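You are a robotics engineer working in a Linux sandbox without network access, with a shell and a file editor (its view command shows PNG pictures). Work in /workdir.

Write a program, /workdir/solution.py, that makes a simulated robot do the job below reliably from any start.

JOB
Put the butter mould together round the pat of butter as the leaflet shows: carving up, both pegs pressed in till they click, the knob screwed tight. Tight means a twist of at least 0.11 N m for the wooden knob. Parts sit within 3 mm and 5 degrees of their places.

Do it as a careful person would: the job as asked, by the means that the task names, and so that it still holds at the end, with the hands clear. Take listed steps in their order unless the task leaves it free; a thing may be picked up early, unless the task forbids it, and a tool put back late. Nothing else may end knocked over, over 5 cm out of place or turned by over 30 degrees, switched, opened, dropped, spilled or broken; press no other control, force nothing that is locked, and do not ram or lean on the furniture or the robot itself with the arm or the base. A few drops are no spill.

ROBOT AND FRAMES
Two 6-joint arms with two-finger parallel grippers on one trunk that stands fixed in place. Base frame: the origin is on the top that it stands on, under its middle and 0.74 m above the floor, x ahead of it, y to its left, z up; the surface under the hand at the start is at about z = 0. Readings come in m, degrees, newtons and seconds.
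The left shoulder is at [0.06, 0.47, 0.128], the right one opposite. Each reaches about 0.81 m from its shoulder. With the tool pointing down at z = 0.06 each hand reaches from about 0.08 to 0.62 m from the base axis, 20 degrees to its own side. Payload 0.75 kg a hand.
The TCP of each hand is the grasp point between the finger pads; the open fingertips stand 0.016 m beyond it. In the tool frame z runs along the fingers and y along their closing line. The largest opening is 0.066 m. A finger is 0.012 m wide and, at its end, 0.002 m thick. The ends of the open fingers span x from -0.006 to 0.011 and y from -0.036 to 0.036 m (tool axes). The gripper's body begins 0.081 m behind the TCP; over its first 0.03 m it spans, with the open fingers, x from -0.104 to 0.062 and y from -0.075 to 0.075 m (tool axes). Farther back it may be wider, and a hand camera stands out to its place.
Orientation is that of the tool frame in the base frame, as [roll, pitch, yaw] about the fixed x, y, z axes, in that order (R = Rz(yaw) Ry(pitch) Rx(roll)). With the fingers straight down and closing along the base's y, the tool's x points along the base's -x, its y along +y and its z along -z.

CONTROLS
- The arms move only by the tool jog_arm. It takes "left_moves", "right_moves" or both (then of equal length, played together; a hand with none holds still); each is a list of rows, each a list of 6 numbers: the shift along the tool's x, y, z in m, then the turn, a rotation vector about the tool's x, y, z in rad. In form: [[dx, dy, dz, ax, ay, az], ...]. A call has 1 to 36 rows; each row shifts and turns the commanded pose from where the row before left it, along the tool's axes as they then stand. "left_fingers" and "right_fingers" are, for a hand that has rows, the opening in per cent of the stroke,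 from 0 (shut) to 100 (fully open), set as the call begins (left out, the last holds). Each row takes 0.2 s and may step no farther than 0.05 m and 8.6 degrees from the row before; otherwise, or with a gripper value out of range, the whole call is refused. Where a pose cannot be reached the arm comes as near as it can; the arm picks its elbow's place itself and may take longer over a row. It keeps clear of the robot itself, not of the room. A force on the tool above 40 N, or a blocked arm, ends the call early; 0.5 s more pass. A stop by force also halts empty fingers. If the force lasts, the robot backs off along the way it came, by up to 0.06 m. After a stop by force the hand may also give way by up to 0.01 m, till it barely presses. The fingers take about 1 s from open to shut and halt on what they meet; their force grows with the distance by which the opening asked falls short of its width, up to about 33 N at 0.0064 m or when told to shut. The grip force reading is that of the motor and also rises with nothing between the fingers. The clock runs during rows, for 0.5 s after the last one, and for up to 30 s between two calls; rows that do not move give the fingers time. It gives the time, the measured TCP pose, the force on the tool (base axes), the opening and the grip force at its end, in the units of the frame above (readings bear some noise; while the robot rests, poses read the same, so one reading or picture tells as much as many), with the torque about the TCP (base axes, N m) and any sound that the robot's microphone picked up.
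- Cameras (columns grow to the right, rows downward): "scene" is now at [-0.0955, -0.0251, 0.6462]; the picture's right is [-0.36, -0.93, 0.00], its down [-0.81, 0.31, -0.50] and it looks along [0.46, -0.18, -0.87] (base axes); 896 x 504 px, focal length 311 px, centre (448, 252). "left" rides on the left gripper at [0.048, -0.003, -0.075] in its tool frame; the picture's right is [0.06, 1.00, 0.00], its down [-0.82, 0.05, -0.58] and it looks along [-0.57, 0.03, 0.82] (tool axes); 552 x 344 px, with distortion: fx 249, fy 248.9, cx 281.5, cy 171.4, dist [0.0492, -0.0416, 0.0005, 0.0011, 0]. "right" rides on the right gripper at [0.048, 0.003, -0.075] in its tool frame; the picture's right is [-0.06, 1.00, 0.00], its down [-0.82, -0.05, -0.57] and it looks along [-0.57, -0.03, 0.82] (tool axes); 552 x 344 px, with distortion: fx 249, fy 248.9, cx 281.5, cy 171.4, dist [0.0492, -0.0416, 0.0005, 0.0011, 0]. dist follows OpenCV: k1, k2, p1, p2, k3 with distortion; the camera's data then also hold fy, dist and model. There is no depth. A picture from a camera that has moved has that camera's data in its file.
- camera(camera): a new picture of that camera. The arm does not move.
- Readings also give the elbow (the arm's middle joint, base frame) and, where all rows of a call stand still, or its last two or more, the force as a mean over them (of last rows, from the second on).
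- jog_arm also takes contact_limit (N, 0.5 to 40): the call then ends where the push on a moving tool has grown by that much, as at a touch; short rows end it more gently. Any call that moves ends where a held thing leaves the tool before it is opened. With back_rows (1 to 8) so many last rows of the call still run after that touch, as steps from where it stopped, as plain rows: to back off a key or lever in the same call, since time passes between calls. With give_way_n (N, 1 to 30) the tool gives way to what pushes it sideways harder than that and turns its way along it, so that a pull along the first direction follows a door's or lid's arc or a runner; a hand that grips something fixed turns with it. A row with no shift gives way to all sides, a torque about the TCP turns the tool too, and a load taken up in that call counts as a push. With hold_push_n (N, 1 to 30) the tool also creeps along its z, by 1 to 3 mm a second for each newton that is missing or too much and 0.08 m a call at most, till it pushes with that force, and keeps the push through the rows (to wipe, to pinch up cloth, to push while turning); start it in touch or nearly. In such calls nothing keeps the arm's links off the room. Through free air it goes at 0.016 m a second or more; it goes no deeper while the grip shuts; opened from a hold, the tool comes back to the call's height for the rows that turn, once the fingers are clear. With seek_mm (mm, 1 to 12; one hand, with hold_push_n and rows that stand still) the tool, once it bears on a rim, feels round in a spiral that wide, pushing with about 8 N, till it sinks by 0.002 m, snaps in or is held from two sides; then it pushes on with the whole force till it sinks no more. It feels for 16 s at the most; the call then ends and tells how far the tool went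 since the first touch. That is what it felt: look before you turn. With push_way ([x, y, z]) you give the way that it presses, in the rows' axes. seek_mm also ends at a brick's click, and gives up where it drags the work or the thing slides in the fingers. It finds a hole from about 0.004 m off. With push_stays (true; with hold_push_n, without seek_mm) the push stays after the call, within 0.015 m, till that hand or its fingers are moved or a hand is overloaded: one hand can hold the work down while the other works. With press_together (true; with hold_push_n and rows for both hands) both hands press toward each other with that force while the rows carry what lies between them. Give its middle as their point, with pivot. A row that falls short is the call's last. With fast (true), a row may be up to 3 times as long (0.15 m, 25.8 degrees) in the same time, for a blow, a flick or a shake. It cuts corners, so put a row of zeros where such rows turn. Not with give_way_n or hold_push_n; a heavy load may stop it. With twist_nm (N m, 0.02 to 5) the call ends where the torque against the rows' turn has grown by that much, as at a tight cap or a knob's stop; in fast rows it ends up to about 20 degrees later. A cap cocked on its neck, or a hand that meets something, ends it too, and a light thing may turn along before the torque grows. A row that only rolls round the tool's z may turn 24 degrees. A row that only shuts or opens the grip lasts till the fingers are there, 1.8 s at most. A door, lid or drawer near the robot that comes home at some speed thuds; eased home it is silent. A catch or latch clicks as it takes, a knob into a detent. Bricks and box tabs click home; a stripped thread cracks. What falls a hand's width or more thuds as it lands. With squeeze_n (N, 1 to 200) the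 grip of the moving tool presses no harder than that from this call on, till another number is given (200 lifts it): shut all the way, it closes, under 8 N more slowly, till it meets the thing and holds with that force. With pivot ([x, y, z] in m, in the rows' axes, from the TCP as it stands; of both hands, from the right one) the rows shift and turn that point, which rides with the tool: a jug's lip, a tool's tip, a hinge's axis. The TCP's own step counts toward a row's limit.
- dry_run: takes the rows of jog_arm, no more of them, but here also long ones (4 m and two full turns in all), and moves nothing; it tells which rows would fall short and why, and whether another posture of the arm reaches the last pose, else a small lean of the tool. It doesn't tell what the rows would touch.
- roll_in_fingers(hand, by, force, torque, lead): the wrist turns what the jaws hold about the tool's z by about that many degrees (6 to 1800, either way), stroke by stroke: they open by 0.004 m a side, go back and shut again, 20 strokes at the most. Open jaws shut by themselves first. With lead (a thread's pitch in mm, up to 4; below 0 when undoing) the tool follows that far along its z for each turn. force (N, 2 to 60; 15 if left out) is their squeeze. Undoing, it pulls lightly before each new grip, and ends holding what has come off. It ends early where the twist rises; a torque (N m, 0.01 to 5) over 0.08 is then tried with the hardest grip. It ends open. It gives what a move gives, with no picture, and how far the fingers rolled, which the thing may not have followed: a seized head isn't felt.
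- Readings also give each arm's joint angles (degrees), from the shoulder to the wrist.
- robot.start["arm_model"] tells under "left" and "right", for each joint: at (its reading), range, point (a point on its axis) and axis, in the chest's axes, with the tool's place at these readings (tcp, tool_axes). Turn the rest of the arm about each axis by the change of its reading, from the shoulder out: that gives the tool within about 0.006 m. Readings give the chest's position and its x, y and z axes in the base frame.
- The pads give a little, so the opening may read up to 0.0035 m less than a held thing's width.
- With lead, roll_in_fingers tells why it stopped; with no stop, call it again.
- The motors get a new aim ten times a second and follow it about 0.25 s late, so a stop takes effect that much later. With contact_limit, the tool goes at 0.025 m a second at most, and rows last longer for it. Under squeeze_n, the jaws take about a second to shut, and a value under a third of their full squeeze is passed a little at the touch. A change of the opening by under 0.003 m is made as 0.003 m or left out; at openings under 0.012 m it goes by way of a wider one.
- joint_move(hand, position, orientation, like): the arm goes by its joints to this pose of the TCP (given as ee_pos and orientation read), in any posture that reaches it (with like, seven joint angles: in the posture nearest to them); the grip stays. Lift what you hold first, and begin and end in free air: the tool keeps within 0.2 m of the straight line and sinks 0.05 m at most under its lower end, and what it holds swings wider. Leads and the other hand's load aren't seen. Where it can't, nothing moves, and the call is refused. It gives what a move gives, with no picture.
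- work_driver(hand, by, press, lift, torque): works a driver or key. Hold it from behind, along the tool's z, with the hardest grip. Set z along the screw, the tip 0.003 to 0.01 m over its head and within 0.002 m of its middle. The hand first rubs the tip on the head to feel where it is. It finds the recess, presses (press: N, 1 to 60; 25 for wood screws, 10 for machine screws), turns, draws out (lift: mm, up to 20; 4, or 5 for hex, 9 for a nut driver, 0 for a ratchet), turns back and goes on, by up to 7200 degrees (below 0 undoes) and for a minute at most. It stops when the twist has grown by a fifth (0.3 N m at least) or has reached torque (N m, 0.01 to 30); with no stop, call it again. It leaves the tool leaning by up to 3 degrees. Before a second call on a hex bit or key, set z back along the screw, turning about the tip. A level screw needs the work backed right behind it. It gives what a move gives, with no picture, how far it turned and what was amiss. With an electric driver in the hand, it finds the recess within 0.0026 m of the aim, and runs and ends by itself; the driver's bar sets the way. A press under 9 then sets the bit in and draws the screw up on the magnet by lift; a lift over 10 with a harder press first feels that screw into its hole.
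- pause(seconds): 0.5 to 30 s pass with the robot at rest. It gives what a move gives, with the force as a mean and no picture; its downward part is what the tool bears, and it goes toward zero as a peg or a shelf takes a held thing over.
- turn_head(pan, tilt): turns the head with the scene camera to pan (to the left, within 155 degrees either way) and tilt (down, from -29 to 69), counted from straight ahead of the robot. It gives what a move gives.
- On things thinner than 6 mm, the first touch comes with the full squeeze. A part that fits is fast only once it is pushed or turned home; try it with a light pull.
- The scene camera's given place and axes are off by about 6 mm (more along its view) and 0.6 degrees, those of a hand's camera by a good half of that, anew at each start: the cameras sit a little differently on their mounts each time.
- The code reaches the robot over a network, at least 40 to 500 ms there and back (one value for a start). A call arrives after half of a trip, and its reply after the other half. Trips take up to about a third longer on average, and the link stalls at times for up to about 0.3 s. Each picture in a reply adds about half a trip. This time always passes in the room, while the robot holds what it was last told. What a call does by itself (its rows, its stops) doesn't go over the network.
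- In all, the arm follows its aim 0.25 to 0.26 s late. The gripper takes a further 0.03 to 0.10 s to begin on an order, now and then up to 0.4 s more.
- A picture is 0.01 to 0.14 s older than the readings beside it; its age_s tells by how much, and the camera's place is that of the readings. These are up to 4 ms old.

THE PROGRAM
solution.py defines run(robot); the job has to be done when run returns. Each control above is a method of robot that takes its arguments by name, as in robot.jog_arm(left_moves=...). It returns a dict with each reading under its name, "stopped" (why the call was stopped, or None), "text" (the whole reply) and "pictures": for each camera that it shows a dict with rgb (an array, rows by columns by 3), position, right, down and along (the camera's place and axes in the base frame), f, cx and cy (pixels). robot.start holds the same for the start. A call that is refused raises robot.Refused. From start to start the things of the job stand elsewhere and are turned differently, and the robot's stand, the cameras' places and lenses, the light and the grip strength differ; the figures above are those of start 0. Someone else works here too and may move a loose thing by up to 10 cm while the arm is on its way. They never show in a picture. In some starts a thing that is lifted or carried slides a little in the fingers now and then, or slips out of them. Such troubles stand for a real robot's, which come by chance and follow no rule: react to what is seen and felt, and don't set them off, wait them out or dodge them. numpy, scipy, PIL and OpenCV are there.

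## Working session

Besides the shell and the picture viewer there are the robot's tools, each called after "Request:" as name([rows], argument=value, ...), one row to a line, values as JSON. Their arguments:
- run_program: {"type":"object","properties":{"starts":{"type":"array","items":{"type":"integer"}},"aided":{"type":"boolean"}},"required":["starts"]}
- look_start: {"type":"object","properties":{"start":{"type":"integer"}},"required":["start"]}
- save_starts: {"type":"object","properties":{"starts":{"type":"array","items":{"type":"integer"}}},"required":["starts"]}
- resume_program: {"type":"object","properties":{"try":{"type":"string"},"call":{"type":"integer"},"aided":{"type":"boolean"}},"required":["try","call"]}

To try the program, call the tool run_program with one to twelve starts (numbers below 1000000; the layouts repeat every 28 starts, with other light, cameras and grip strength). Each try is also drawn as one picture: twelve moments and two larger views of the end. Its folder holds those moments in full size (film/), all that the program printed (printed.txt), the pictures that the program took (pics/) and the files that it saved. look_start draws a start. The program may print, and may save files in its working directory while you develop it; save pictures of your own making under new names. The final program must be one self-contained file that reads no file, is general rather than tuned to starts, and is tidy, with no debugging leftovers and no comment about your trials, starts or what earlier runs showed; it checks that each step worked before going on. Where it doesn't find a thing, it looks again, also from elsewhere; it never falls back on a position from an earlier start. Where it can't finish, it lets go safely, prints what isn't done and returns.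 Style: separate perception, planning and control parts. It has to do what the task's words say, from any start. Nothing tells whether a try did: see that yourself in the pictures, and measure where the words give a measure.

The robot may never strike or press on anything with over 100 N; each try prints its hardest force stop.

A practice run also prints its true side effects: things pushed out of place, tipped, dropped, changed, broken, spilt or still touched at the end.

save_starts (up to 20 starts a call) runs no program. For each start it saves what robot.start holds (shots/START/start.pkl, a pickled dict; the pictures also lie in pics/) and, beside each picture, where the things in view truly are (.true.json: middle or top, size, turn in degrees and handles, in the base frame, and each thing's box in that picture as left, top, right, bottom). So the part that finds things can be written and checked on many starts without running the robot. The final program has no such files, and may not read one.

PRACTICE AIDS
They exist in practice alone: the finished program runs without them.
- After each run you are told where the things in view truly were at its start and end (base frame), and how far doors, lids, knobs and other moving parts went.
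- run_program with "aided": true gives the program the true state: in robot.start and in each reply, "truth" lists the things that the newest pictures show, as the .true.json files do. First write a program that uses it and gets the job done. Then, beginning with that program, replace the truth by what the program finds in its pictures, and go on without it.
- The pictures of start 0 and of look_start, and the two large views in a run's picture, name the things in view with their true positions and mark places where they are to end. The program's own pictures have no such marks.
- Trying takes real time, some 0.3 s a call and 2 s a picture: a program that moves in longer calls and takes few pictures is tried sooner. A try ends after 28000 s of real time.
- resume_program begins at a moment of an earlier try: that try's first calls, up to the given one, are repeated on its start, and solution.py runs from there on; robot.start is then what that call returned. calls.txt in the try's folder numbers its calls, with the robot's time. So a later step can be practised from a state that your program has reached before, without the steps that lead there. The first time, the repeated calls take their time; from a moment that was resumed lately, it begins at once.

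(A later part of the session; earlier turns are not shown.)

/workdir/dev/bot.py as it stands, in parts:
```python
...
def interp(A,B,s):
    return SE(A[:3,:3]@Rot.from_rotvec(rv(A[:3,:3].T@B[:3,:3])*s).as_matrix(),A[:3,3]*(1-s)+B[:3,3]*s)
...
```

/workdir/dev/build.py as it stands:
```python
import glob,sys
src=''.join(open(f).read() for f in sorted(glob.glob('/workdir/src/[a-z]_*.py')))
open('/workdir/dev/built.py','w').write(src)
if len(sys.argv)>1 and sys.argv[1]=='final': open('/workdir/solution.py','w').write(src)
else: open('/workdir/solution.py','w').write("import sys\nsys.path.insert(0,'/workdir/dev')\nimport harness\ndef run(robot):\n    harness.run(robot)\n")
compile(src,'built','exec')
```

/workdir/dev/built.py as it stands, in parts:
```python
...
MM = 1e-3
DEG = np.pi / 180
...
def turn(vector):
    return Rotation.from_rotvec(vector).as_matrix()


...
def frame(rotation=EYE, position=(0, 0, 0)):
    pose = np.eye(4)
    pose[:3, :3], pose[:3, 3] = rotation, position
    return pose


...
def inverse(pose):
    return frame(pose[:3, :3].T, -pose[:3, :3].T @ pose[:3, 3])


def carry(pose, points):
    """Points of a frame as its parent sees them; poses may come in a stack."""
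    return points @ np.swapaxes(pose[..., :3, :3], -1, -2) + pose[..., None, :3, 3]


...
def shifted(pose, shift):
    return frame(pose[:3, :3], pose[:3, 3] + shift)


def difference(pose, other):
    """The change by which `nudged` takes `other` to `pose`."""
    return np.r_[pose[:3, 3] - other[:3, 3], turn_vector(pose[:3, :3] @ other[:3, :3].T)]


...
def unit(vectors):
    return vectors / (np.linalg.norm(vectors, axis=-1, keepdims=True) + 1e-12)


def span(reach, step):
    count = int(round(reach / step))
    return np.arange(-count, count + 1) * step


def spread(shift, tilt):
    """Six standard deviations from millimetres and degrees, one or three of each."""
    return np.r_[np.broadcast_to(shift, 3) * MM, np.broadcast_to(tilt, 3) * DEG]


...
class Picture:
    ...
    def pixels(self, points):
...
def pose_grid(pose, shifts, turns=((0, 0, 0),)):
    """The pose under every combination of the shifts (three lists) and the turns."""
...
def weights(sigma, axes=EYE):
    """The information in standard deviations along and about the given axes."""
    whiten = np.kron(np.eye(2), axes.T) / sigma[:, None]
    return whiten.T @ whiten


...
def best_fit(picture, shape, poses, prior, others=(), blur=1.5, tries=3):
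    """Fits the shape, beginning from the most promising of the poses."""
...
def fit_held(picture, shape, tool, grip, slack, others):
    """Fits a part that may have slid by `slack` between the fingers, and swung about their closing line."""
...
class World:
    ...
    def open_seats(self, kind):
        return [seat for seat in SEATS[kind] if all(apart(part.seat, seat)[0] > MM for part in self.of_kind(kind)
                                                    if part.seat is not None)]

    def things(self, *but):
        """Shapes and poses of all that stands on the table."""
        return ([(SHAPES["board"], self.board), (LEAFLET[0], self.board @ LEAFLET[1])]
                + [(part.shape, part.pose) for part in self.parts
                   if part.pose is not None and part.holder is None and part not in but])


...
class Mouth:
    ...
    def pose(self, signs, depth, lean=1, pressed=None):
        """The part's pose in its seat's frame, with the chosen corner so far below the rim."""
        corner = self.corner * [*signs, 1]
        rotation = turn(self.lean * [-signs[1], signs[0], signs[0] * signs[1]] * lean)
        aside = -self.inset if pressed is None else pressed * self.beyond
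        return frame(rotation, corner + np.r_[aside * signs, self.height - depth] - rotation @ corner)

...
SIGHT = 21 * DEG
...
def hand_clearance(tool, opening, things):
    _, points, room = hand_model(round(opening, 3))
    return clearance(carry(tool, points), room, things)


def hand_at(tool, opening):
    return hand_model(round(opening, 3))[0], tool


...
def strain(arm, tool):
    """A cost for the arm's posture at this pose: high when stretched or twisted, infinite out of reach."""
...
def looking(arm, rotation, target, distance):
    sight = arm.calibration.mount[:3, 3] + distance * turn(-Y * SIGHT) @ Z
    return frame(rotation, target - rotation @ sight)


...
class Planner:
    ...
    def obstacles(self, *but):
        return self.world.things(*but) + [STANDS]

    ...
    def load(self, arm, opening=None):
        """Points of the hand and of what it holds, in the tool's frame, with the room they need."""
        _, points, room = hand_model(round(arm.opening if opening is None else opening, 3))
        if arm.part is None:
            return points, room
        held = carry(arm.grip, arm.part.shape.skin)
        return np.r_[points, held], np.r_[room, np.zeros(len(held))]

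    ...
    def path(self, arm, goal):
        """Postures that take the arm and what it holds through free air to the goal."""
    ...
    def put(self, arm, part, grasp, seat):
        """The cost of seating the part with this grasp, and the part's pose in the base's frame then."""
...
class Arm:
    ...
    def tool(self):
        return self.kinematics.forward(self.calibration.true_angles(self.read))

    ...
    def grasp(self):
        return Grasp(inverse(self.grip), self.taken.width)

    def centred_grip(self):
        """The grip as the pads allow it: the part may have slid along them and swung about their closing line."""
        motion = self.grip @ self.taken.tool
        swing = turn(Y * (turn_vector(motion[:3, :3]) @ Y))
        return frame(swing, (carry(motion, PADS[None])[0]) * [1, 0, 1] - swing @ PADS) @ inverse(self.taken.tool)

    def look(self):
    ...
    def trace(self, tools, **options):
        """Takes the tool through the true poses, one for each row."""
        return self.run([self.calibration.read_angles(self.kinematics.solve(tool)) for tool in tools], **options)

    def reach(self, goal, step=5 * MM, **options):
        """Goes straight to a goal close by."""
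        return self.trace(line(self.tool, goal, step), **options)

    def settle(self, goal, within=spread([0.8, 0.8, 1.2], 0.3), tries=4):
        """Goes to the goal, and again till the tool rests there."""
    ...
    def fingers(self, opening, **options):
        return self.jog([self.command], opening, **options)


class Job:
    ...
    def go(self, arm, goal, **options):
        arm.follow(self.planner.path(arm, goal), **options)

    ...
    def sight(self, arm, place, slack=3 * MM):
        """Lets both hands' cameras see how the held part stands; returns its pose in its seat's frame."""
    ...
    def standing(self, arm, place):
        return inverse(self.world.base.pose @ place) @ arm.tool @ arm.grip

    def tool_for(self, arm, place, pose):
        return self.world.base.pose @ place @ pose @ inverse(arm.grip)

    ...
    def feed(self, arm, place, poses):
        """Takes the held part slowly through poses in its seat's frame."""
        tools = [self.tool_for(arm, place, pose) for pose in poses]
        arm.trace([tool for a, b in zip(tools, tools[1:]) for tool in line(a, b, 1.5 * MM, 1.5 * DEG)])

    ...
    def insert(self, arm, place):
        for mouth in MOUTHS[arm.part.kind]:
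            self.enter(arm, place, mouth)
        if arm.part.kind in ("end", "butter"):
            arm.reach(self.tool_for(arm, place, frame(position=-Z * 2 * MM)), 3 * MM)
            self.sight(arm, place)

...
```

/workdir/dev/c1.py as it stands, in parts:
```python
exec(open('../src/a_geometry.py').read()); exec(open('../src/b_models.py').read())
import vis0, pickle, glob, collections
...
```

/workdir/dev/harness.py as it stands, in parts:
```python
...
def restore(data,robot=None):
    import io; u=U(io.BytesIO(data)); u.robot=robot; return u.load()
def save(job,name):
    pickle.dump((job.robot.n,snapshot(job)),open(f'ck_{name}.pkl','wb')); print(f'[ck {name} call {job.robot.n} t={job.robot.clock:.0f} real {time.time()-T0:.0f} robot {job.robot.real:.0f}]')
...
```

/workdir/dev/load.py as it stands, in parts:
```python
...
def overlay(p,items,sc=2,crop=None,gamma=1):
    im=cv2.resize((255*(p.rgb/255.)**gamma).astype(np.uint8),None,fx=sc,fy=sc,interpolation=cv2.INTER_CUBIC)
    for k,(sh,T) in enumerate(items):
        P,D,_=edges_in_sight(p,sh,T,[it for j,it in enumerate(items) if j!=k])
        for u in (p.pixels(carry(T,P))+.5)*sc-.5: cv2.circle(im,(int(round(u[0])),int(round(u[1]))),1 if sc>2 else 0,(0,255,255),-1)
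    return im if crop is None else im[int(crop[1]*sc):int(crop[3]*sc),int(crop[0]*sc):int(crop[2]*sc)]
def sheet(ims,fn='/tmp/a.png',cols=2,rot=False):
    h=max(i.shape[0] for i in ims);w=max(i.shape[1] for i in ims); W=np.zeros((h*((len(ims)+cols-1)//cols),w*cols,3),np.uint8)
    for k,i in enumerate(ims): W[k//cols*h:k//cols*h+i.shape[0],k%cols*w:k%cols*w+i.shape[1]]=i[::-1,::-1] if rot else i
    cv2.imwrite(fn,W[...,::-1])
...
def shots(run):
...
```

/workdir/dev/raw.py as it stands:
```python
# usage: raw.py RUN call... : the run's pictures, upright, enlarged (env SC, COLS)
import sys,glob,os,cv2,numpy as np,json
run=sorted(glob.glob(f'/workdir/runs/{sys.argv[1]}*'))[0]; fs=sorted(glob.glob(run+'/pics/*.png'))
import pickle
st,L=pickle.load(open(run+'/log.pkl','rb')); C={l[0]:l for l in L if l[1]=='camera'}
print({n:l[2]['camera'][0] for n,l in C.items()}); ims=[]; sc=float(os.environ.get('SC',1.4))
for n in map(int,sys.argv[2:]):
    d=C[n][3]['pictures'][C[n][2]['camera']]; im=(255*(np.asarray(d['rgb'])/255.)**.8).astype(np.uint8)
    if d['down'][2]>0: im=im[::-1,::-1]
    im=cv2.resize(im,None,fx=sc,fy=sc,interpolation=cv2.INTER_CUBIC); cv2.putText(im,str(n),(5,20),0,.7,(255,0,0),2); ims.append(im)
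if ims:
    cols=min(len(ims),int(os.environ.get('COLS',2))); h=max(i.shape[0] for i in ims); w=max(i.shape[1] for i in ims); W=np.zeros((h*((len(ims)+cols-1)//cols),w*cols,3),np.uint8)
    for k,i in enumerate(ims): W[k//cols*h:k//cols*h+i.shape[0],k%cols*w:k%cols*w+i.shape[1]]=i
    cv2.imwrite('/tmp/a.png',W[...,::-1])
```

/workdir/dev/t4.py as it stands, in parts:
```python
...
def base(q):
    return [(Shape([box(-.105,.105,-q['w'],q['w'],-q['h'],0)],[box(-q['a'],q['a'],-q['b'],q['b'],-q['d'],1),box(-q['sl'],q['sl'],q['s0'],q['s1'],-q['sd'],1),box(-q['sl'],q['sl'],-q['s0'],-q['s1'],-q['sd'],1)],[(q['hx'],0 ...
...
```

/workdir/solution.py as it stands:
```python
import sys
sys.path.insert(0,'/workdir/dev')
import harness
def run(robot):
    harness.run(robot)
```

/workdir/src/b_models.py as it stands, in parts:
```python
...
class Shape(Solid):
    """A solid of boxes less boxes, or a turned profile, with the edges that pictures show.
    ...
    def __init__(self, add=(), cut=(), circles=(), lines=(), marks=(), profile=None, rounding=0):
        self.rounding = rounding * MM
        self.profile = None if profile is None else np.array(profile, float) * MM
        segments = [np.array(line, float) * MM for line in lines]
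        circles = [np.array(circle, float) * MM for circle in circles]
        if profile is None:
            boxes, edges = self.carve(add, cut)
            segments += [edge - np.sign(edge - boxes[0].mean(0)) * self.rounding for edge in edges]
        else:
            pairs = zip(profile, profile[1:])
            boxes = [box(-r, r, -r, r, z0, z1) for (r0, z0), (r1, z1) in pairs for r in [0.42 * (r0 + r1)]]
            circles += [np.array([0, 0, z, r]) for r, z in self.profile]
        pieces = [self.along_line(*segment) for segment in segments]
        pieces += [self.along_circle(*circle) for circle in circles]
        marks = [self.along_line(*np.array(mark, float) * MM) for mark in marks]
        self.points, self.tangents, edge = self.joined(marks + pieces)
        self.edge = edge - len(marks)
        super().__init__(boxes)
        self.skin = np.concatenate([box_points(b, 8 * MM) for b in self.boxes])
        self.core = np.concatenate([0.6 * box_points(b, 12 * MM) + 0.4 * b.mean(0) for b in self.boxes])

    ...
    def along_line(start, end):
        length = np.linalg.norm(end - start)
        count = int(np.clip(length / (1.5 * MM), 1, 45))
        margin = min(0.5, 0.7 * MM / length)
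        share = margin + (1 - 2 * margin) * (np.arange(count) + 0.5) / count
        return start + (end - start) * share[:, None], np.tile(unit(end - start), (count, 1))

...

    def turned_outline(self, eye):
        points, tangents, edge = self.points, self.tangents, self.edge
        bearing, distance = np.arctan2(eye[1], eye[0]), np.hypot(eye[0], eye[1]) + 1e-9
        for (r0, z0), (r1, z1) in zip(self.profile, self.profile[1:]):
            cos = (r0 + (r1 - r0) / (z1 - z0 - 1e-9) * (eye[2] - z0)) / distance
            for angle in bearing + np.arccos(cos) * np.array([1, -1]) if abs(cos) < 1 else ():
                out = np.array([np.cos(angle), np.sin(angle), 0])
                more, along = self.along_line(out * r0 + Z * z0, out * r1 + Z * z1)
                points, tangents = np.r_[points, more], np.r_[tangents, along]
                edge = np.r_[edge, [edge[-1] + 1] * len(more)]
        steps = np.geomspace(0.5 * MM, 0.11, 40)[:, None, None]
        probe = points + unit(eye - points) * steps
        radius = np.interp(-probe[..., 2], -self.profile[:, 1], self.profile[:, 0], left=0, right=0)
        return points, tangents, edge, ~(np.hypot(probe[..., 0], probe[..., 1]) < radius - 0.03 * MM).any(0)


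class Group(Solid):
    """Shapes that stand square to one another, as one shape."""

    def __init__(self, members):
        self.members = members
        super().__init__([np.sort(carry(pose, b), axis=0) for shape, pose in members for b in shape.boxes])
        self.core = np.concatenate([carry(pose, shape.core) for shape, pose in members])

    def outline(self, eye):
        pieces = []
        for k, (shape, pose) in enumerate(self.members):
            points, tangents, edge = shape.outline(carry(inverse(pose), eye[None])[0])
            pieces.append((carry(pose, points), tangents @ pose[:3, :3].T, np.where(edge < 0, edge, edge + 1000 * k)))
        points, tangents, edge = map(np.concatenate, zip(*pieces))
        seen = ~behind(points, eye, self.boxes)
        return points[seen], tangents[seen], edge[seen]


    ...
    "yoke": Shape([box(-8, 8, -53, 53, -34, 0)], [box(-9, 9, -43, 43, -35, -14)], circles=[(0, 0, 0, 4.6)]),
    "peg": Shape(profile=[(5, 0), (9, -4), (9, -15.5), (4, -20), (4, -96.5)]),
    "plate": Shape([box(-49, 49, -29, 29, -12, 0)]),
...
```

```bash
cd /workdir; python - <<'E'
import re
p='src/b_models.py'; s=open(p).read()
old=s[s.index("    def turned_outline(self, eye):"):s.index("class Group(Solid):")]
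new='''    def turned_outline(self, eye):
        """The top's rim, and the line along which the smooth surface turns away from the eye."""
        (radii, heights), points = self.profile.T, self.points
        slopes = np.diff(np.r_[[[0, 0]], self.profile, [[0, heights[-1]]]], axis=0)
        outward = (unit(points[:, :2]) * (eye - points)[:, :2]).sum(1)
        facing = [slopes[k, 0] * (eye - points)[:, 2] > slopes[k, 1] * outward for k in (self.edge, self.edge + 1)]
        keep = (facing[0] != facing[1]) | (self.edge == 0)
        points, tangents, edge = points[keep], self.tangents[keep], np.minimum(self.edge[keep], 1)
        bearing, distance = np.arctan2(eye[1], eye[0]), np.hypot(eye[0], eye[1]) + 1e-9
        for (r0, z0), (r1, z1) in zip(self.profile, self.profile[1:]):
            cos = (r0 + (r1 - r0) / (z1 - z0 - 1e-9) * (eye[2] - z0)) / distance
            for side in (1, -1) if abs(cos) < 1 else ():
                out = turn(Z * (bearing + side * np.arccos(cos))) @ X
                more, along = self.along_line(out * r0 + Z * z0, out * r1 + Z * z1)
                points, tangents = np.r_[points, more], np.r_[tangents, side * along]
                edge = np.r_[edge, [1] * len(more)]
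        probe = points + unit(eye - points) * np.geomspace(0.5 * MM, 0.11, 40)[:, None, None]
        radius = np.interp(-probe[..., 2], -heights, radii, left=0, right=0)
        return points, tangents, edge, ~(np.hypot(probe[..., 0], probe[..., 1]) < radius - 0.03 * MM).any(0)


'''
s=s.replace(old,new)
s=s.replace("for (r0, z0), (r1, z1) in pairs for r in [0.42 * (r0 + r1)]]","for (r0, z0), (r1, z1) in pairs for r in [0.42 * (r0 + r1)]\n                     if z0 > z1]")
s=s.replace('Shape(profile=[(5, 0), (9, -4), (9, -15.5), (4, -20), (4, -96.5)])','Shape(profile=[(5, 0), (9, -4), (9, -15.5), (4, -15.5), (4, -93), (3.2, -95), (1.5, -96.5)])')
open(p,'w').write(s)
E
cat > /tmp/z.py <<'E'
import sys; sys.path.insert(0,'/workdir/dev')
exec(open('/workdir/dev/load.py').read())
import harness
sh=shots('028')
job=harness.restore(pickle.load(open('/workdir/runs/028_start28/ck_peghover.pkl','rb'))[1])
a=job.arms[1]
ims=[]
def prof(h,L,tip,top=5,ch=4,mid=[]): return [(top,0)]+mid+[(9,-ch),(9,-h),(4,-h)]+[(r,-L+z) for r,z in tip]
tips={'ball':[(4,4),(3.4,1.9),(2,.54),(.1,0)],'ch2':[(4,2),(2,0)],'ch1':[(4,1),(3,0)],'cone':[(4,4),(2,0)],'c3':[(4,3),(2,0)]}
for name,kw in [(k,dict(h=15.5,L=96.5,tip=t)) for k,t in tips.items()]+[(str(k),dict(dict(h=15.5,L=96.5,tip=tips['ball']),**k)) for k in (dict(h=15),dict(h=16),dict(top=4.5),dict(top=5.5),dict(ch=3),dict(ch=5),dict(mid=[(8,-2)],ch=5))]:
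    s=Shape(profile=prof(**kw)); out=[]
    for n in (334,337,338):
        p,b,j=sh[n]; A=j.arms[1]
        hand=[hand_at(A.tool,A.opening)] if n==338 else []
        f=fit_held(p,s,A.tool,A.centred_grip(),4*MM,hand)
        out.append(f'{f.quality:.2f}/{f.count} {(difference(inverse(A.tool)@f.pose,a.grip)/S)[[0,1,2,4]]}')
        if name=='ball':
            u=p.pixels(carry(f.pose,np.array([[0,0,0],[0,0,-.0965]]))); lo=u.min(0)-25; hi=u.max(0)+25
            ims.append(overlay(p,[(s,f.pose)]+[],5,crop=(*np.maximum(lo,0),*hi)))
    print(name,*out)
sheet(ims,cols=3)
E
python /tmp/z.py 2>&1 | tail -20
```

```text
ball 0.70/116 [-0.67  0.09  1.07  0.77] 0.84/116 [-1.06 -0.11  1.96  0.98] 0.83/110 [-0.54  0.16  0.01  0.36]
ch2 0.71/116 [-0.44  0.1   0.73  0.27] 0.83/114 [-0.58 -0.05  1.08  0.39] 0.84/109 [-0.02 -1.39  0.15  0.31]
ch1 0.73/116 [-0.41  0.09  0.75  0.06] 0.82/114 [-0.63 -0.06  1.19  0.21] 0.83/109 [-0.17 -1.04  0.03  0.62]
cone 0.68/117 [-0.65  0.09  0.99  0.75] 0.83/117 [-1.07 -0.12  1.96  1.07] 0.83/110 [-0.02 -1.35  0.16  0.29]
c3 0.70/118 [-0.46  0.12  0.66  0.45] 0.83/116 [-0.86 -0.09  1.58  0.74] 0.84/110 [-0.05 -1.35  0.14  0.31]
{'h': 15} 0.70/117 [ 0.07  0.16 -0.1   0.35] 0.84/115 [-0.23 -0.02  0.61  0.57] 0.84/109 [-0.71  0.89  0.38  0.61]
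{'h': 16} 0.69/113 [-1.02  0.03  1.97 -0.64] 0.81/117 [-1.59 -0.17  2.72  1.24] 0.82/110 [-0.77  0.66 -0.5   0.24]
{'top': 4.5} 0.64/113 [-0.95  0.2   2.15  0.7 ] 0.71/113 [-0.79 -0.01  1.65  0.82] 0.83/110 [-0.54  0.16  0.01  0.36]
{'top': 5.5} 0.66/116 [-1.42  0.26  2.31  1.22] 0.68/117 [-1.57 -0.08  3.25  1.21] 0.83/110 [-0.54  0.16  0.01  0.36]
{'ch': 3} 0.68/119 [-1.89 -0.02  3.82  1.3 ] 0.78/116 [-1.15 -0.13  2.14  1.02] 0.83/111 [-0.5   0.1   0.02  0.34]
{'ch': 5} 0.67/110 [ 1.17  0.3  -1.82 -3.38] 0.83/119 [-0.92 -0.12  1.71  0.9 ] 0.83/110 [-0.56  0.19  0.    0.37]
{'mid': [(8, -2)], 'ch': 5} 0.71/115 [-1.49 -0.02  3.03  1.15] 0.80/115 [-1.32 -0.15  2.49  1.11] 0.83/110 [-0.55  0.18  0.01  0.37]
```

View /tmp/a.png

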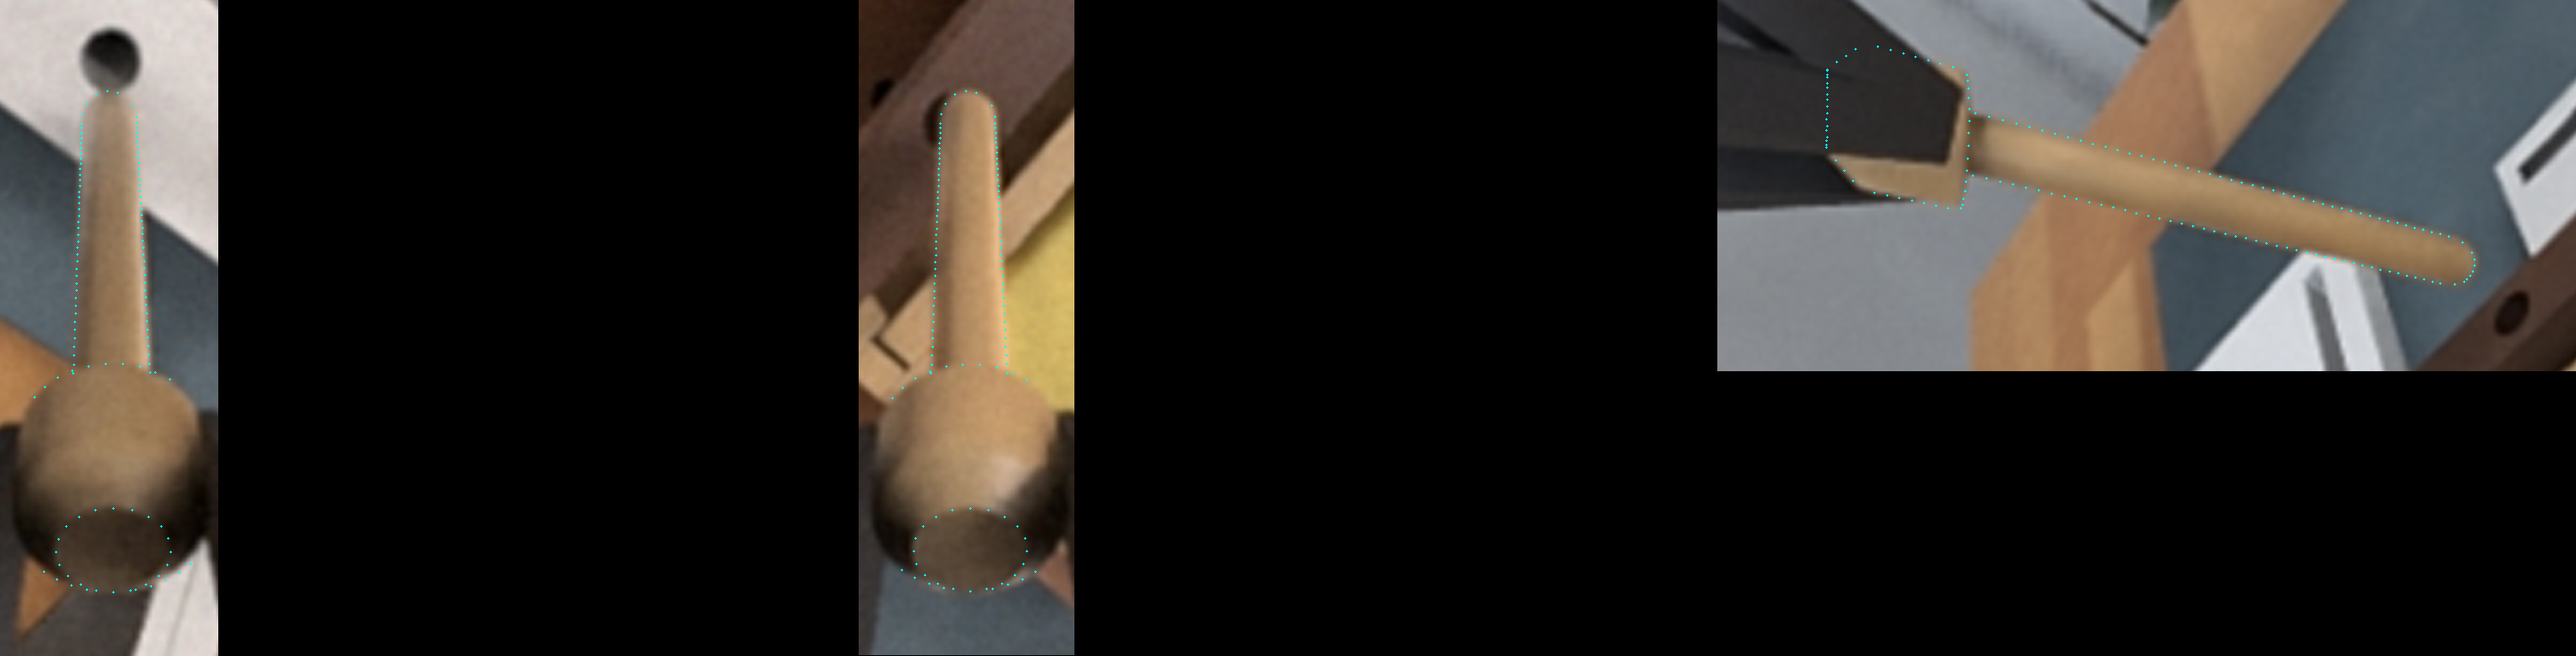

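```bash
cd /workdir; python - <<'E'
p='src/b_models.py'; s=open(p).read()
s=s.replace('Shape(profile=[(5, 0), (9, -4), (9, -15.5), (4, -15.5), (4, -93), (3.2, -95), (1.5, -96.5)])','Shape(profile=[(5, 0), (9, -4), (9, -15), (4, -15), (4, -92.5), (3.4, -94.6), (2, -96), (0.1, -96.5)])')
open(p,'w').write(s)
E
cat > dev/exp.py <<'E'
from built import *
import built,harness,time,pickle
from harness import save
from peck import quiet,S
RESUME=('028_start28','peghover')
def main(job):
    a=job.arms[1]; w=job.world
    seat=min(w.open_seats('peg'),key=lambda s:np.linalg.norm((w.base.pose@s)[:3,3]-(a.tool@a.grip)[:3,3]))
    place=job.planner.put(a,a.part,a.grasp(),seat)[1]
    up=lambda h: frame(position=Z*h*MM)
    a.reach(job.tool_for(a,place,up(77+6)),4*MM); job.sight(a,place)
    a.settle(job.tool_for(a,place,up(77+2))); job.sight(a,place)
    prev=79
    for h in (69,55,30,12):
        job.feed(a,place,[up(prev),up(h)]); prev=h; print(h,'force',a.force,'read',difference(job.standing(a,place),np.eye(4))/S); job.sight(a,place)
    save(job,'p12')
    for h in (8,4,0,-4,-8,-12,-16,-20):
        r=a.trace([job.tool_for(a,place,up(h+2)),job.tool_for(a,place,up(h))]); print(h,'force',a.force,'read',difference(job.standing(a,place),np.eye(4))/S, {k:v for k,v in r.items() if 'sound' in k}, 'click' in r['text'])
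        if 'click' in r['text']: print(r['text']); break
    job.sight(a,place)
E
python dev/build.py
```

```text
(no output)
```

Request:
resume_program(try="028_start28", call=338)

```text
start 28: the program ran to its end; ended at 809 s after 31 calls; force stops 0; side effects: mould yoke0 is still touched; mould peg1 is still touched; picture: runs/029_start28/film.png
truly, at the start (base frame, m): butter mould base middle [0.315, -0.06, 0.022], turned -90.0 degrees; carved print block middle [0.235, 0.264, 0.018], turned 169.0 degrees; butter pat middle [0.385, 0.116, 0.034], turned 1.0 degrees; grooved side board middle [0.423, -0.295, 0.052], turned -90.0 degrees; grooved side board middle [0.487, -0.295, 0.052], turned -90.0 degrees; end board middle [0.295, -0.221, 0.043], turned -90.0 degrees; end board middle [0.295, -0.269, 0.043], turned -90.0 degrees; clamp yoke middle [0.19, -0.256, 0.023], turned 128.0 degrees; clamp yoke middle [0.272, -0.431, 0.029], turned 172.0 degrees; press plate middle [0.48, 0.14, 0.022], turned -90.0 degrees; locking peg middle [0.465, -0.032, 0.06], turned -90.0 degrees; locking peg middle [0.465, -0.088, 0.06], turned -90.0 degrees; wooden knob middle [0.401, 0.306, 0.028], turned -9.0 degrees; work board middle [0.38, -0.06, 0.024], turned -90.0 degrees; butter mould leaflet middle [0.645, 0.21, 0.133], turned -90.0 degrees
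truly, at the end (base frame, m): butter mould base middle [0.315, -0.06, 0.022], turned -90.0 degrees; butter pat middle [0.315, -0.058, 0.06], turned -90.0 degrees; grooved side board middle [0.28, -0.06, 0.058], turned -89.0 degrees; grooved side board middle [0.352, -0.06, 0.058], turned 90.0 degrees; end board middle [0.316, -0.114, 0.063], turned -89.0 degrees; end board middle [0.316, -0.006, 0.063], turned -90.0 degrees; clamp yoke middle [0.317, -0.133, 0.083], turned 91.0 degrees; clamp yoke middle [0.315, 0.013, 0.083], turned 90.0 degrees; press plate middle [0.48, 0.14, 0.022], turned -90.0 degrees; locking peg middle [0.465, -0.032, 0.06], turned -90.0 degrees; locking peg middle [0.317, -0.133, 0.08], turned -112.0 degrees; wooden knob middle [0.401, 0.306, 0.028], turned -9.0 degrees; work board middle [0.38, -0.06, 0.024], turned -90.0 degrees; butter mould leaflet middle [0.645, 0.21, 0.133], turned -90.0 degrees
  0.05  0.03 -0.05 -0.01] grip [-0.16  0.09  0.46  0.72 -0.06 -0.09]
  stands [ 0.59 -0.99 78.29 -0.55 -0.62 -0.18]
69 force [-1.3 -1.6 -2.9] read [ 0.12  0.06 67.52 -0.35 -0.07  0.13]
  fits 0.82/504 0.83/103 0.86/574 0.84/90
    fuse [1. 1. 1. 1.] [ 1.1   0.28  1.04  0.46 -0.11  0.17]
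  base [-0.02 -0.04 -0.   -0.07  0.05 -0.04] grip [ 0.17 -0.01 -0.32 -0.04 -0.06 -0.02]
  stands [ 0.09 -1.17 67.96 -0.12 -0.14  0.06]
55 force [0.4 1.2 0.9] read [ 0.19 -0.23 55.69  0.16 -0.05  0.31]
  fits 0.80/499 0.83/87 0.86/569 0.90/66
    fuse [1.   0.99 1.   1.  ] [ 1.04  0.28  0.72  0.38 -0.11  0.18]
  base [-0.02 -0.02  0.13  0.04 -0.03  0.01] grip [ 0.12 -0.02 -0.17 -0.06 -0.01  0.  ]
  stands [ 0.43 -1.02 56.04  0.19 -0.05  0.22]
30 force [-1.4 -1.  -2. ] read [ 0.32 -0.47 28.98 -0.1  -0.07  0.74]
  fits 0.72/358 0.84/55 0.81/567 0.89/32
    fuse [1.   0.99 1.   0.99] [ 0.78  0.22  0.74  0.08 -0.04  0.26]
  base [ 0.32  0.22  0.23  0.28 -0.11  0.  ] grip [ 0.14 -0.01 -0.37 -0.09  0.09  0.02]
  stands [ 0.39 -1.19 29.66 -0.24 -0.02  0.59]
12 force [-2.  -2.9 -2.4] read [ 0.62 -0.31  9.36 -0.17 -0.38  0.81]
  fits 0.65/260 0.82/34 0.66/566 0.00/0
    fuse [1. 1. 1.] [ 0.61  0.53 -0.07 -0.04  0.18  0.3 ]
  base [ 0.41 -0.39  0.89 -0.13  0.01  0.21] grip [-0.49 -0.03  0.87 -0.27  0.51  0.05]
  stands [ 0.7  -1.45  8.4  -0.02  0.24  0.46]
[ck p12 call 359 t=792 real 39 robot 33]
8 force [-1.6 -2.  -0.3] read [ 1.24  1.03  7.94  0.06 -0.82  1.43] {} False
4 force [0.7 2.2 7.5] read [ 2.18  2.23  7.76  0.56 -0.91  1.46] {} False
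0 force [ 0.6  2.2 11.1] read [ 2.44  2.7   6.98  0.92 -0.99  1.57] {} False
-4 force [-0.2  0.9 10.4] read [ 2.44  2.79  3.42  1.14 -1.07  1.75] {} False
-8 force [-2.4 -3.4  8. ] read [ 2.79  3.78  0.67  1.55 -1.09  1.56] {} False
-12 force [ 2.3  1.9 16.4] read [ 2.57  4.22  0.11  1.76 -1.02  1.59] {} False
-16 force [ 2.1  4.1 13.3] read [ 2.16  3.53 -5.52  1.56 -0.97  1.73] {} False
-20 force [ 0.5  2.4 17.3] read [ 2.2   3.98 -5.61  1.91 -1.05  1.85] {} False
  fits 0.61/223 0.46/24 0.56/465 0.00/0
Traceback (most recent call last):
  File "/workdir/dev/harness.py", line 37, in run
    try: exp.main(job)
         ~~~~~~~~^^^^^
  File "/workdir/dev/exp.py", line 20, in main
    job.sight(a,place)
    ~~~~~~~~~^^^^^^^^^
  File "/workdir/dev/built.py", line 1569, in sight
    raise Trouble(f"the {thing} is not to be seen where it should be")
built.Trouble: the peg is not to be seen where it should be
[ck end call 369 t=808 real 59 robot 51]
```

```bash
cd /workdir; SC=1.5 python dev/raw.py 029 358 359 368 369 2>&1 | tail -1 | cut -c1-300
```

```text
{340: 'r', 341: 'l', 346: 'r', 347: 'l', 349: 'r', 350: 'l', 352: 'r', 353: 'l', 355: 'r', 356: 'l', 358: 'r', 359: 'l', 368: 'r', 369: 'l'}
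```

View /tmp/a.png

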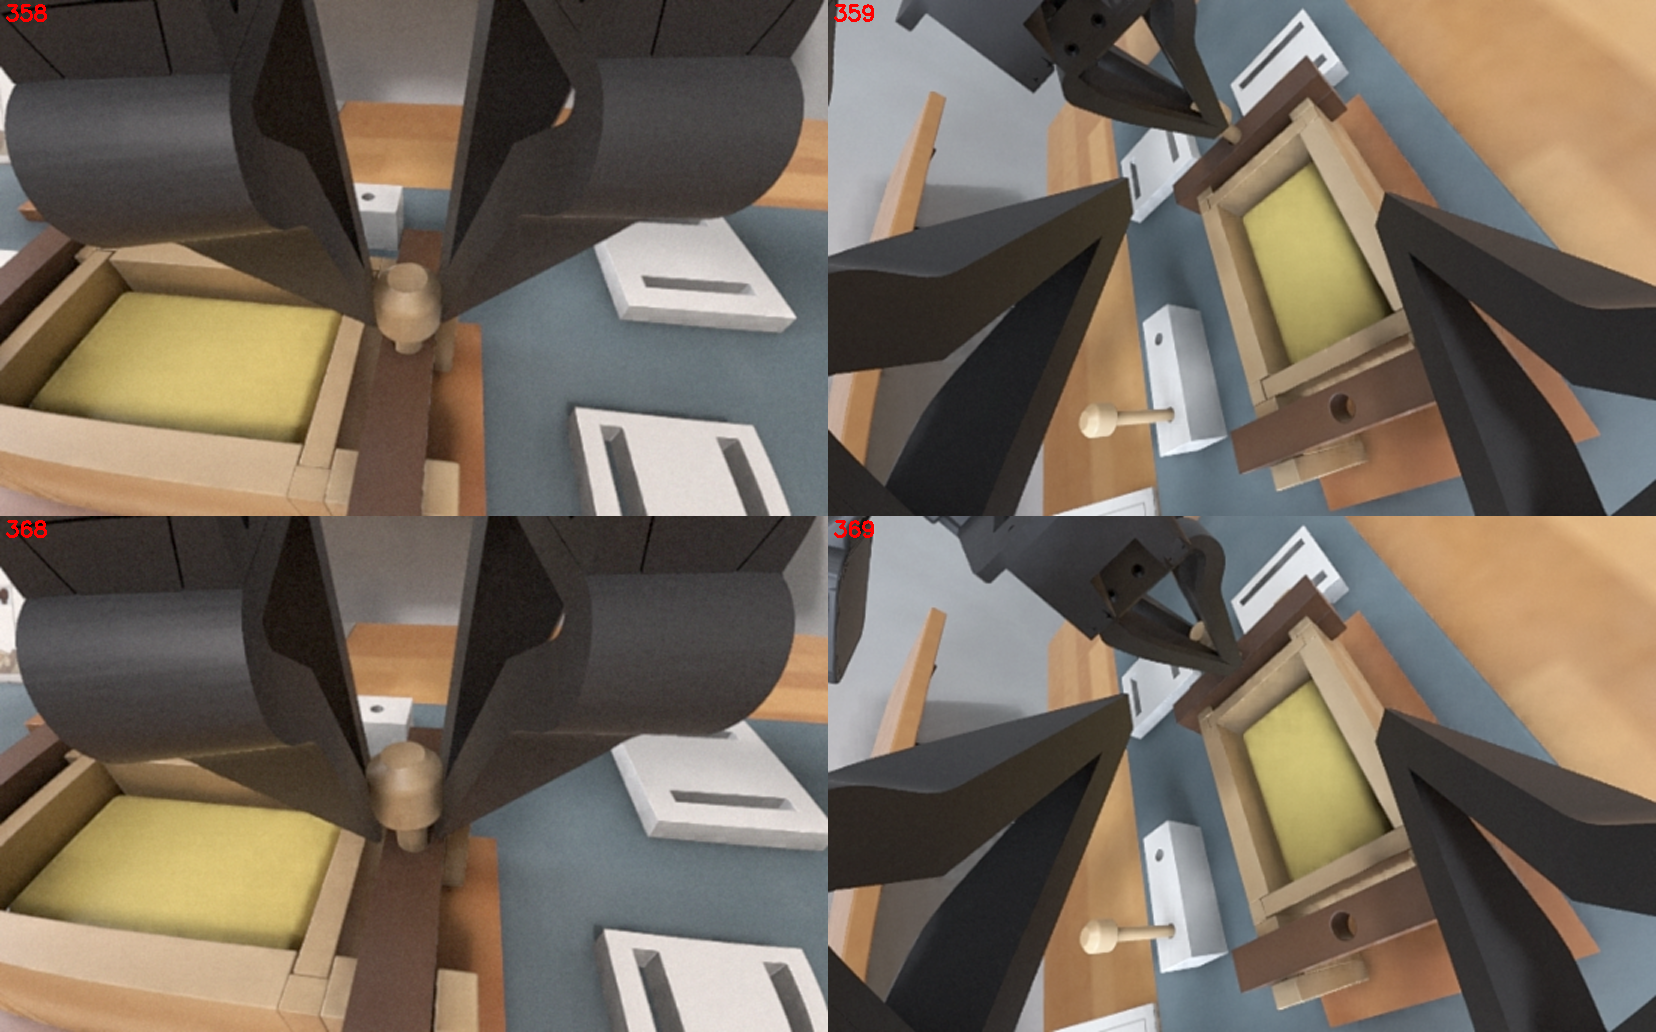

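```bash
cd /workdir; cat > dev/exp.py <<'E'
from built import *
import built,harness,time,pickle
from harness import save
from peck import quiet,S
RESUME=('029_start28','p12')
def main(job):
    a=job.arms[1]; w=job.world; part=a.part
    seat=min(w.open_seats('peg'),key=lambda s:np.linalg.norm((w.base.pose@s)[:3,3]-(a.tool@a.grip)[:3,3]))
    place=job.planner.put(a,a.part,a.grasp(),seat)[1]
    part.pose=a.tool@a.grip; a.fingers(0.03); part.holder=a.part=None
    def see():
        p=a.look(); grid=pose_grid(part.pose,[span(2*MM,MM)]*2+[span(12*MM,MM)])
        f=best_fit(p,part.shape,grid,weights(spread([1,1,5],1)),w.things(part)); print('peg',round(f.quality,2),f.count,difference(inverse(w.base.pose@place)@f.pose,np.eye(4))/S); part.pose=f.pose
    see()
    a.reach(shifted(a.tool,Z*0.03)); see(); a.fingers(0,squeeze_n=200); print('open',a.opening)
    R=a.tool[:3,:3]; print('tool z',R[:,2])
    top=part.pose[:3,3]
    tool=lambda h: frame(R,top+Z*h*MM-R@np.array([5,0,17])*MM)
    a.settle(tool(3)); a.look(); save(job,'above')
    for h in range(0,-45,-4):
        r=a.trace([tool(h+2),tool(h)]); print(h,'force',a.force,'read',difference(a.tool,tool(0))/S,'click' in r['text'])
        if 'click' in r['text']: print(r['text'][-400:], r.keys()); break
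    a.look()
    a.reach(tool(15)); a.fingers(0.03); see()
E
python dev/build.py
```

```text
(no output)
```

Request:
resume_program(try="029_start28", call=359)

```text
start 28: the program ran to its end; ended at 820 s after 18 calls; force stops 1, the hardest at 40 N; side effects: none; picture: runs/030_start28/film.png
truly, at the start (base frame, m): butter mould base middle [0.315, -0.06, 0.022], turned -90.0 degrees; carved print block middle [0.235, 0.264, 0.018], turned 169.0 degrees; butter pat middle [0.385, 0.116, 0.034], turned 1.0 degrees; grooved side board middle [0.423, -0.295, 0.052], turned -90.0 degrees; grooved side board middle [0.487, -0.295, 0.052], turned -90.0 degrees; end board middle [0.295, -0.221, 0.043], turned -90.0 degrees; end board middle [0.295, -0.269, 0.043], turned -90.0 degrees; clamp yoke middle [0.19, -0.256, 0.023], turned 128.0 degrees; clamp yoke middle [0.272, -0.431, 0.029], turned 172.0 degrees; press plate middle [0.48, 0.14, 0.022], turned -90.0 degrees; locking peg middle [0.465, -0.032, 0.06], turned -90.0 degrees; locking peg middle [0.465, -0.088, 0.06], turned -90.0 degrees; wooden knob middle [0.401, 0.306, 0.028], turned -9.0 degrees; work board middle [0.38, -0.06, 0.024], turned -90.0 degrees; butter mould leaflet middle [0.645, 0.21, 0.133], turned -90.0 degrees
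truly, at the end (base frame, m): butter mould base middle [0.315, -0.06, 0.022], turned -90.0 degrees; butter pat middle [0.318, -0.057, 0.06], turned -90.0 degrees; grooved side board middle [0.28, -0.06, 0.058], turned -90.0 degrees; grooved side board middle [0.352, -0.059, 0.058], turned 90.0 degrees; end board middle [0.317, -0.114, 0.063], turned -90.0 degrees; end board middle [0.316, -0.006, 0.063], turned -90.0 degrees; clamp yoke middle [0.318, -0.132, 0.084], turned 90.0 degrees; clamp yoke middle [0.316, 0.013, 0.083], turned 90.0 degrees; press plate middle [0.48, 0.14, 0.022], turned -90.0 degrees; locking peg middle [0.465, -0.032, 0.06], turned -90.0 degrees; locking peg middle [0.317, -0.132, 0.08], turned -116.0 degrees; wooden knob middle [0.401, 0.306, 0.028], turned -9.0 degrees; work board middle [0.38, -0.06, 0.024], turned -90.0 degrees; butter mould leaflet middle [0.645, 0.21, 0.133], turned -90.0 degrees
peg 0.55 62 [  1.02  -2.84   8.36   0.8    1.19 -39.54]
peg 0.8 58 [  2.1   -3.45   6.67   1.54   2.3  -39.53]
open 0.0
tool z [ 0.18  0.03 -0.98]
   settle [-0.33 -0.04  1.27  0.31  0.02 -0.12]
   settle [ 0.26 -0.75  0.41 -0.09  0.01  0.01]
[ck above call 367 t=803 real 7 robot 7]
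0 force [1.2 1.2 2.2] read [ 1.3   1.81  1.71  0.36 -0.26  0.11] False
-4 force [3.4 5.5 7.6] read [ 1.82  2.66  1.81  0.68 -0.7   0.22] False
-8 force [ 1.8  3.  11.7] read [ 2.56  2.54  1.64  1.04 -0.92  0.15] False
-12 force [-0.9 -0.7 13.3] read [ 3.72  3.4   1.78  1.55 -1.31  0.21] False
-16 force [-0.4 -1.3 15.8] read [ 4.27  3.45  1.72  2.16 -1.77 -0.02] False
-20 force [ 2.3  2.7 21.6] read [ 4.98  3.7   1.59  2.26 -2.16  0.06] False
-24 force [ 1.5  1.8 25.5] read [ 6.34  4.15  1.54  2.76 -2.55  0.12] False
-28 force [ 0.3  1.6 29.8] read [ 7.7   4.99  1.35  3.19 -3.07  0.16] False
Traceback (most recent call last):
  File "/workdir/dev/harness.py", line 37, in run
    try: exp.main(job)
         ~~~~~~~~^^^^^
  File "/workdir/dev/exp.py", line 21, in main
    r=a.trace([tool(h+2),tool(h)]); print(h,'force',a.force,'read',difference(a.tool,tool(0))/S,'click' in r['text'])
  File "/workdir/dev/built.py", line 1425, in trace
    return self.run([self.calibration.read_angles(self.kinematics.solve(tool)) for tool in tools], **options)
           ~~~~~~~~^^^^^^^^^^^^^^^^^^^^^^^^^^^^^^^^^^^^^^^^^^^^^^^^^^^^^^^^^^^^^^^^^^^^^^^^^^^^^^^^^^^^^^^^^^
  File "/workdir/dev/built.py", line 1408, in run
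    raise Trouble(f"the {self.name} arm was stopped: {reply['stopped']}")
built.Trouble: the right arm was stopped: stopped in row 4 (right hand): the force on the tool passed its limit at 40 N (the readings are from after the stop); the commanded pose is now the measured one
[ck end call 377 t=820 real 24 robot 23]
```

```bash
cd /workdir; cat > dev/exp.py <<'E'
from built import *
import built,harness,time,pickle
from harness import save
from peck import quiet,S
RESUME=('030_start28','above')
def main(job):
    a=job.arms[1]; w=job.world
    a.reach(shifted(a.tool,Z*0.03)); a.fingers(0.066)
    hole=carry(w.base.pose,np.array([[.073,0,0],[-.073,0,0]])); hole=hole[np.argmin(hole[:,1])]
    for slant,d in ((40,.16),(60,.16)):
        best=(np.inf,None)
        for yaw,spin in itertools.product((90,80,100),(0,180,90,-90)):
            R=turn(Z*yaw*DEG)@turn(-Y*slant*DEG)@np.diag([-1.,1,-1])@turn(Z*spin*DEG)@turn(Y*SIGHT)
            v=looking(a,R,hole+Z*.01,d)
            if hand_clearance(v,.066,job.planner.obstacles())>.008: best=min(best,(strain(a,v),v),key=lambda o:o[0])
        print(best[0]); job.go(a,best[1]); a.look()
E
python dev/build.py
```

```text
(no output)
```

Request:
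resume_program(try="030_start28", call=367)

```text
start 28: the program ran to its end; ended at 809 s after 2 calls; force stops 0; side effects: none; picture: runs/031_start28/film.png
truly, at the start (base frame, m): butter mould base middle [0.315, -0.06, 0.022], turned -90.0 degrees; carved print block middle [0.235, 0.264, 0.018], turned 169.0 degrees; butter pat middle [0.385, 0.116, 0.034], turned 1.0 degrees; grooved side board middle [0.423, -0.295, 0.052], turned -90.0 degrees; grooved side board middle [0.487, -0.295, 0.052], turned -90.0 degrees; end board middle [0.295, -0.221, 0.043], turned -90.0 degrees; end board middle [0.295, -0.269, 0.043], turned -90.0 degrees; clamp yoke middle [0.19, -0.256, 0.023], turned 128.0 degrees; clamp yoke middle [0.272, -0.431, 0.029], turned 172.0 degrees; press plate middle [0.48, 0.14, 0.022], turned -90.0 degrees; locking peg middle [0.465, -0.032, 0.06], turned -90.0 degrees; locking peg middle [0.465, -0.088, 0.06], turned -90.0 degrees; wooden knob middle [0.401, 0.306, 0.028], turned -9.0 degrees; work board middle [0.38, -0.06, 0.024], turned -90.0 degrees; butter mould leaflet middle [0.645, 0.21, 0.133], turned -90.0 degrees
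truly, at the end (base frame, m): butter mould base middle [0.315, -0.06, 0.022], turned -90.0 degrees; butter pat middle [0.315, -0.058, 0.06], turned -90.0 degrees; grooved side board middle [0.279, -0.061, 0.058], turned -90.0 degrees; grooved side board middle [0.351, -0.061, 0.058], turned 90.0 degrees; end board middle [0.315, -0.114, 0.063], turned -90.0 degrees; end board middle [0.315, -0.006, 0.063], turned -90.0 degrees; clamp yoke middle [0.316, -0.134, 0.083], turned 90.0 degrees; clamp yoke middle [0.315, 0.012, 0.083], turned 90.0 degrees; press plate middle [0.48, 0.14, 0.022], turned -90.0 degrees; locking peg middle [0.465, -0.032, 0.06], turned -90.0 degrees; locking peg middle [0.315, -0.133, 0.08], turned -114.0 degrees; wooden knob middle [0.401, 0.306, 0.028], turned -9.0 degrees; work board middle [0.38, -0.06, 0.024], turned -90.0 degrees; butter mould leaflet middle [0.645, 0.21, 0.133], turned -90.0 degrees
inf
Traceback (most recent call last):
  File "/workdir/dev/harness.py", line 37, in run
    try: exp.main(job)
         ~~~~~~~~^^^^^
  File "/workdir/dev/exp.py", line 16, in main
    print(best[0]); job.go(a,best[1]); a.look()
                    ~~~~~~^^^^^^^^^^^
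  File "/workdir/dev/built.py", line 1461, in go
    arm.follow(self.planner.path(arm, goal), **options)
               ~~~~~~~~~~~~~~~~~^^^^^^^^^^^
  File "/workdir/dev/built.py", line 1144, in path
    start, end = arm.kinematics.solve(arm.tool), arm.kinematics.solve(goal)
                                                 ~~~~~~~~~~~~~~~~~~~~^^^^^^
  File "/workdir/dev/built.py", line 167, in solve
    wrist = pose[:3, 3] - pose[:3, 2] * self.HAND - self.shoulder
            ~~~~^^^^^^^
TypeError: 'NoneType' object is not subscriptable
[ck end call 369 t=808 real 1 robot 1]
```

```bash
cd /workdir; SC=2.2 python dev/raw.py 031 371 373 2>&1 | tail -1 | cut -c1-300
```

```text
KeyError: 371
```

```bash
cd /workdir; cat > dev/exp.py <<'E'
from built import *
import built,harness,time,pickle
from harness import save
from peck import quiet,S
RESUME=('031_start28','end')
def main(job):
    a=job.arms[1]; w=job.world
    hole=carry(w.base.pose,np.array([[.073,0,0],[-.073,0,0]])); hole=hole[np.argmin(hole[:,1])]
    for slants in ((25,30,35,40),(50,55,60)):
        best=(np.inf,None)
        for yaw,spin,slant,d in itertools.product((90,80,100,70),(0,180,90,-90,45,-45,135,-135),slants,(.16,.19,.22,.25)):
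            R=turn(Z*yaw*DEG)@turn(-Y*slant*DEG)@np.diag([-1.,1,-1])@turn(Z*spin*DEG)@turn(Y*SIGHT)
            v=looking(a,R,hole+Z*.01,d)
            if np.isfinite(strain(a,v)) and hand_clearance(v,.066,job.planner.obstacles())>.008: best=min(best,(.1*strain(a,v)+d*20,v),key=lambda o:o[0])
        print(best[0])
        if best[1] is not None: job.go(a,best[1]); a.look()
E
python dev/build.py
```

```text
(no output)
```

Request:
resume_program(try="031_start28", call=369)

```text
start 28: the program ran to its end; ended at 823 s after 4 calls; force stops 0; side effects: none; picture: runs/032_start28/film.png
truly, at the start (base frame, m): butter mould base middle [0.315, -0.06, 0.022], turned -90.0 degrees; carved print block middle [0.235, 0.264, 0.018], turned 169.0 degrees; butter pat middle [0.385, 0.116, 0.034], turned 1.0 degrees; grooved side board middle [0.423, -0.295, 0.052], turned -90.0 degrees; grooved side board middle [0.487, -0.295, 0.052], turned -90.0 degrees; end board middle [0.295, -0.221, 0.043], turned -90.0 degrees; end board middle [0.295, -0.269, 0.043], turned -90.0 degrees; clamp yoke middle [0.19, -0.256, 0.023], turned 128.0 degrees; clamp yoke middle [0.272, -0.431, 0.029], turned 172.0 degrees; press plate middle [0.48, 0.14, 0.022], turned -90.0 degrees; locking peg middle [0.465, -0.032, 0.06], turned -90.0 degrees; locking peg middle [0.465, -0.088, 0.06], turned -90.0 degrees; wooden knob middle [0.401, 0.306, 0.028], turned -9.0 degrees; work board middle [0.38, -0.06, 0.024], turned -90.0 degrees; butter mould leaflet middle [0.645, 0.21, 0.133], turned -90.0 degrees
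truly, at the end (base frame, m): butter mould base middle [0.315, -0.06, 0.022], turned -90.0 degrees; butter pat middle [0.315, -0.058, 0.06], turned -90.0 degrees; grooved side board middle [0.279, -0.061, 0.058], turned -90.0 degrees; grooved side board middle [0.351, -0.061, 0.058], turned 90.0 degrees; end board middle [0.315, -0.114, 0.063], turned -90.0 degrees; end board middle [0.315, -0.006, 0.063], turned -90.0 degrees; clamp yoke middle [0.316, -0.134, 0.083], turned 90.0 degrees; clamp yoke middle [0.315, 0.012, 0.083], turned 90.0 degrees; press plate middle [0.48, 0.14, 0.022], turned -90.0 degrees; locking peg middle [0.465, -0.032, 0.06], turned -90.0 degrees; locking peg middle [0.315, -0.133, 0.08], turned -114.0 degrees; wooden knob middle [0.401, 0.306, 0.028], turned -9.0 degrees; work board middle [0.38, -0.06, 0.024], turned -90.0 degrees; butter mould leaflet middle [0.645, 0.21, 0.133], turned -90.0 degrees
3.2845814142476035
3.230797238849912
[ck end call 373 t=822 real 6 robot 5]
```

```bash
cd /workdir; SC=2.2 python dev/raw.py 032 371 373 2>&1 | tail -1 | cut -c1-300
```

```text
{371: 'r', 373: 'r'}
```

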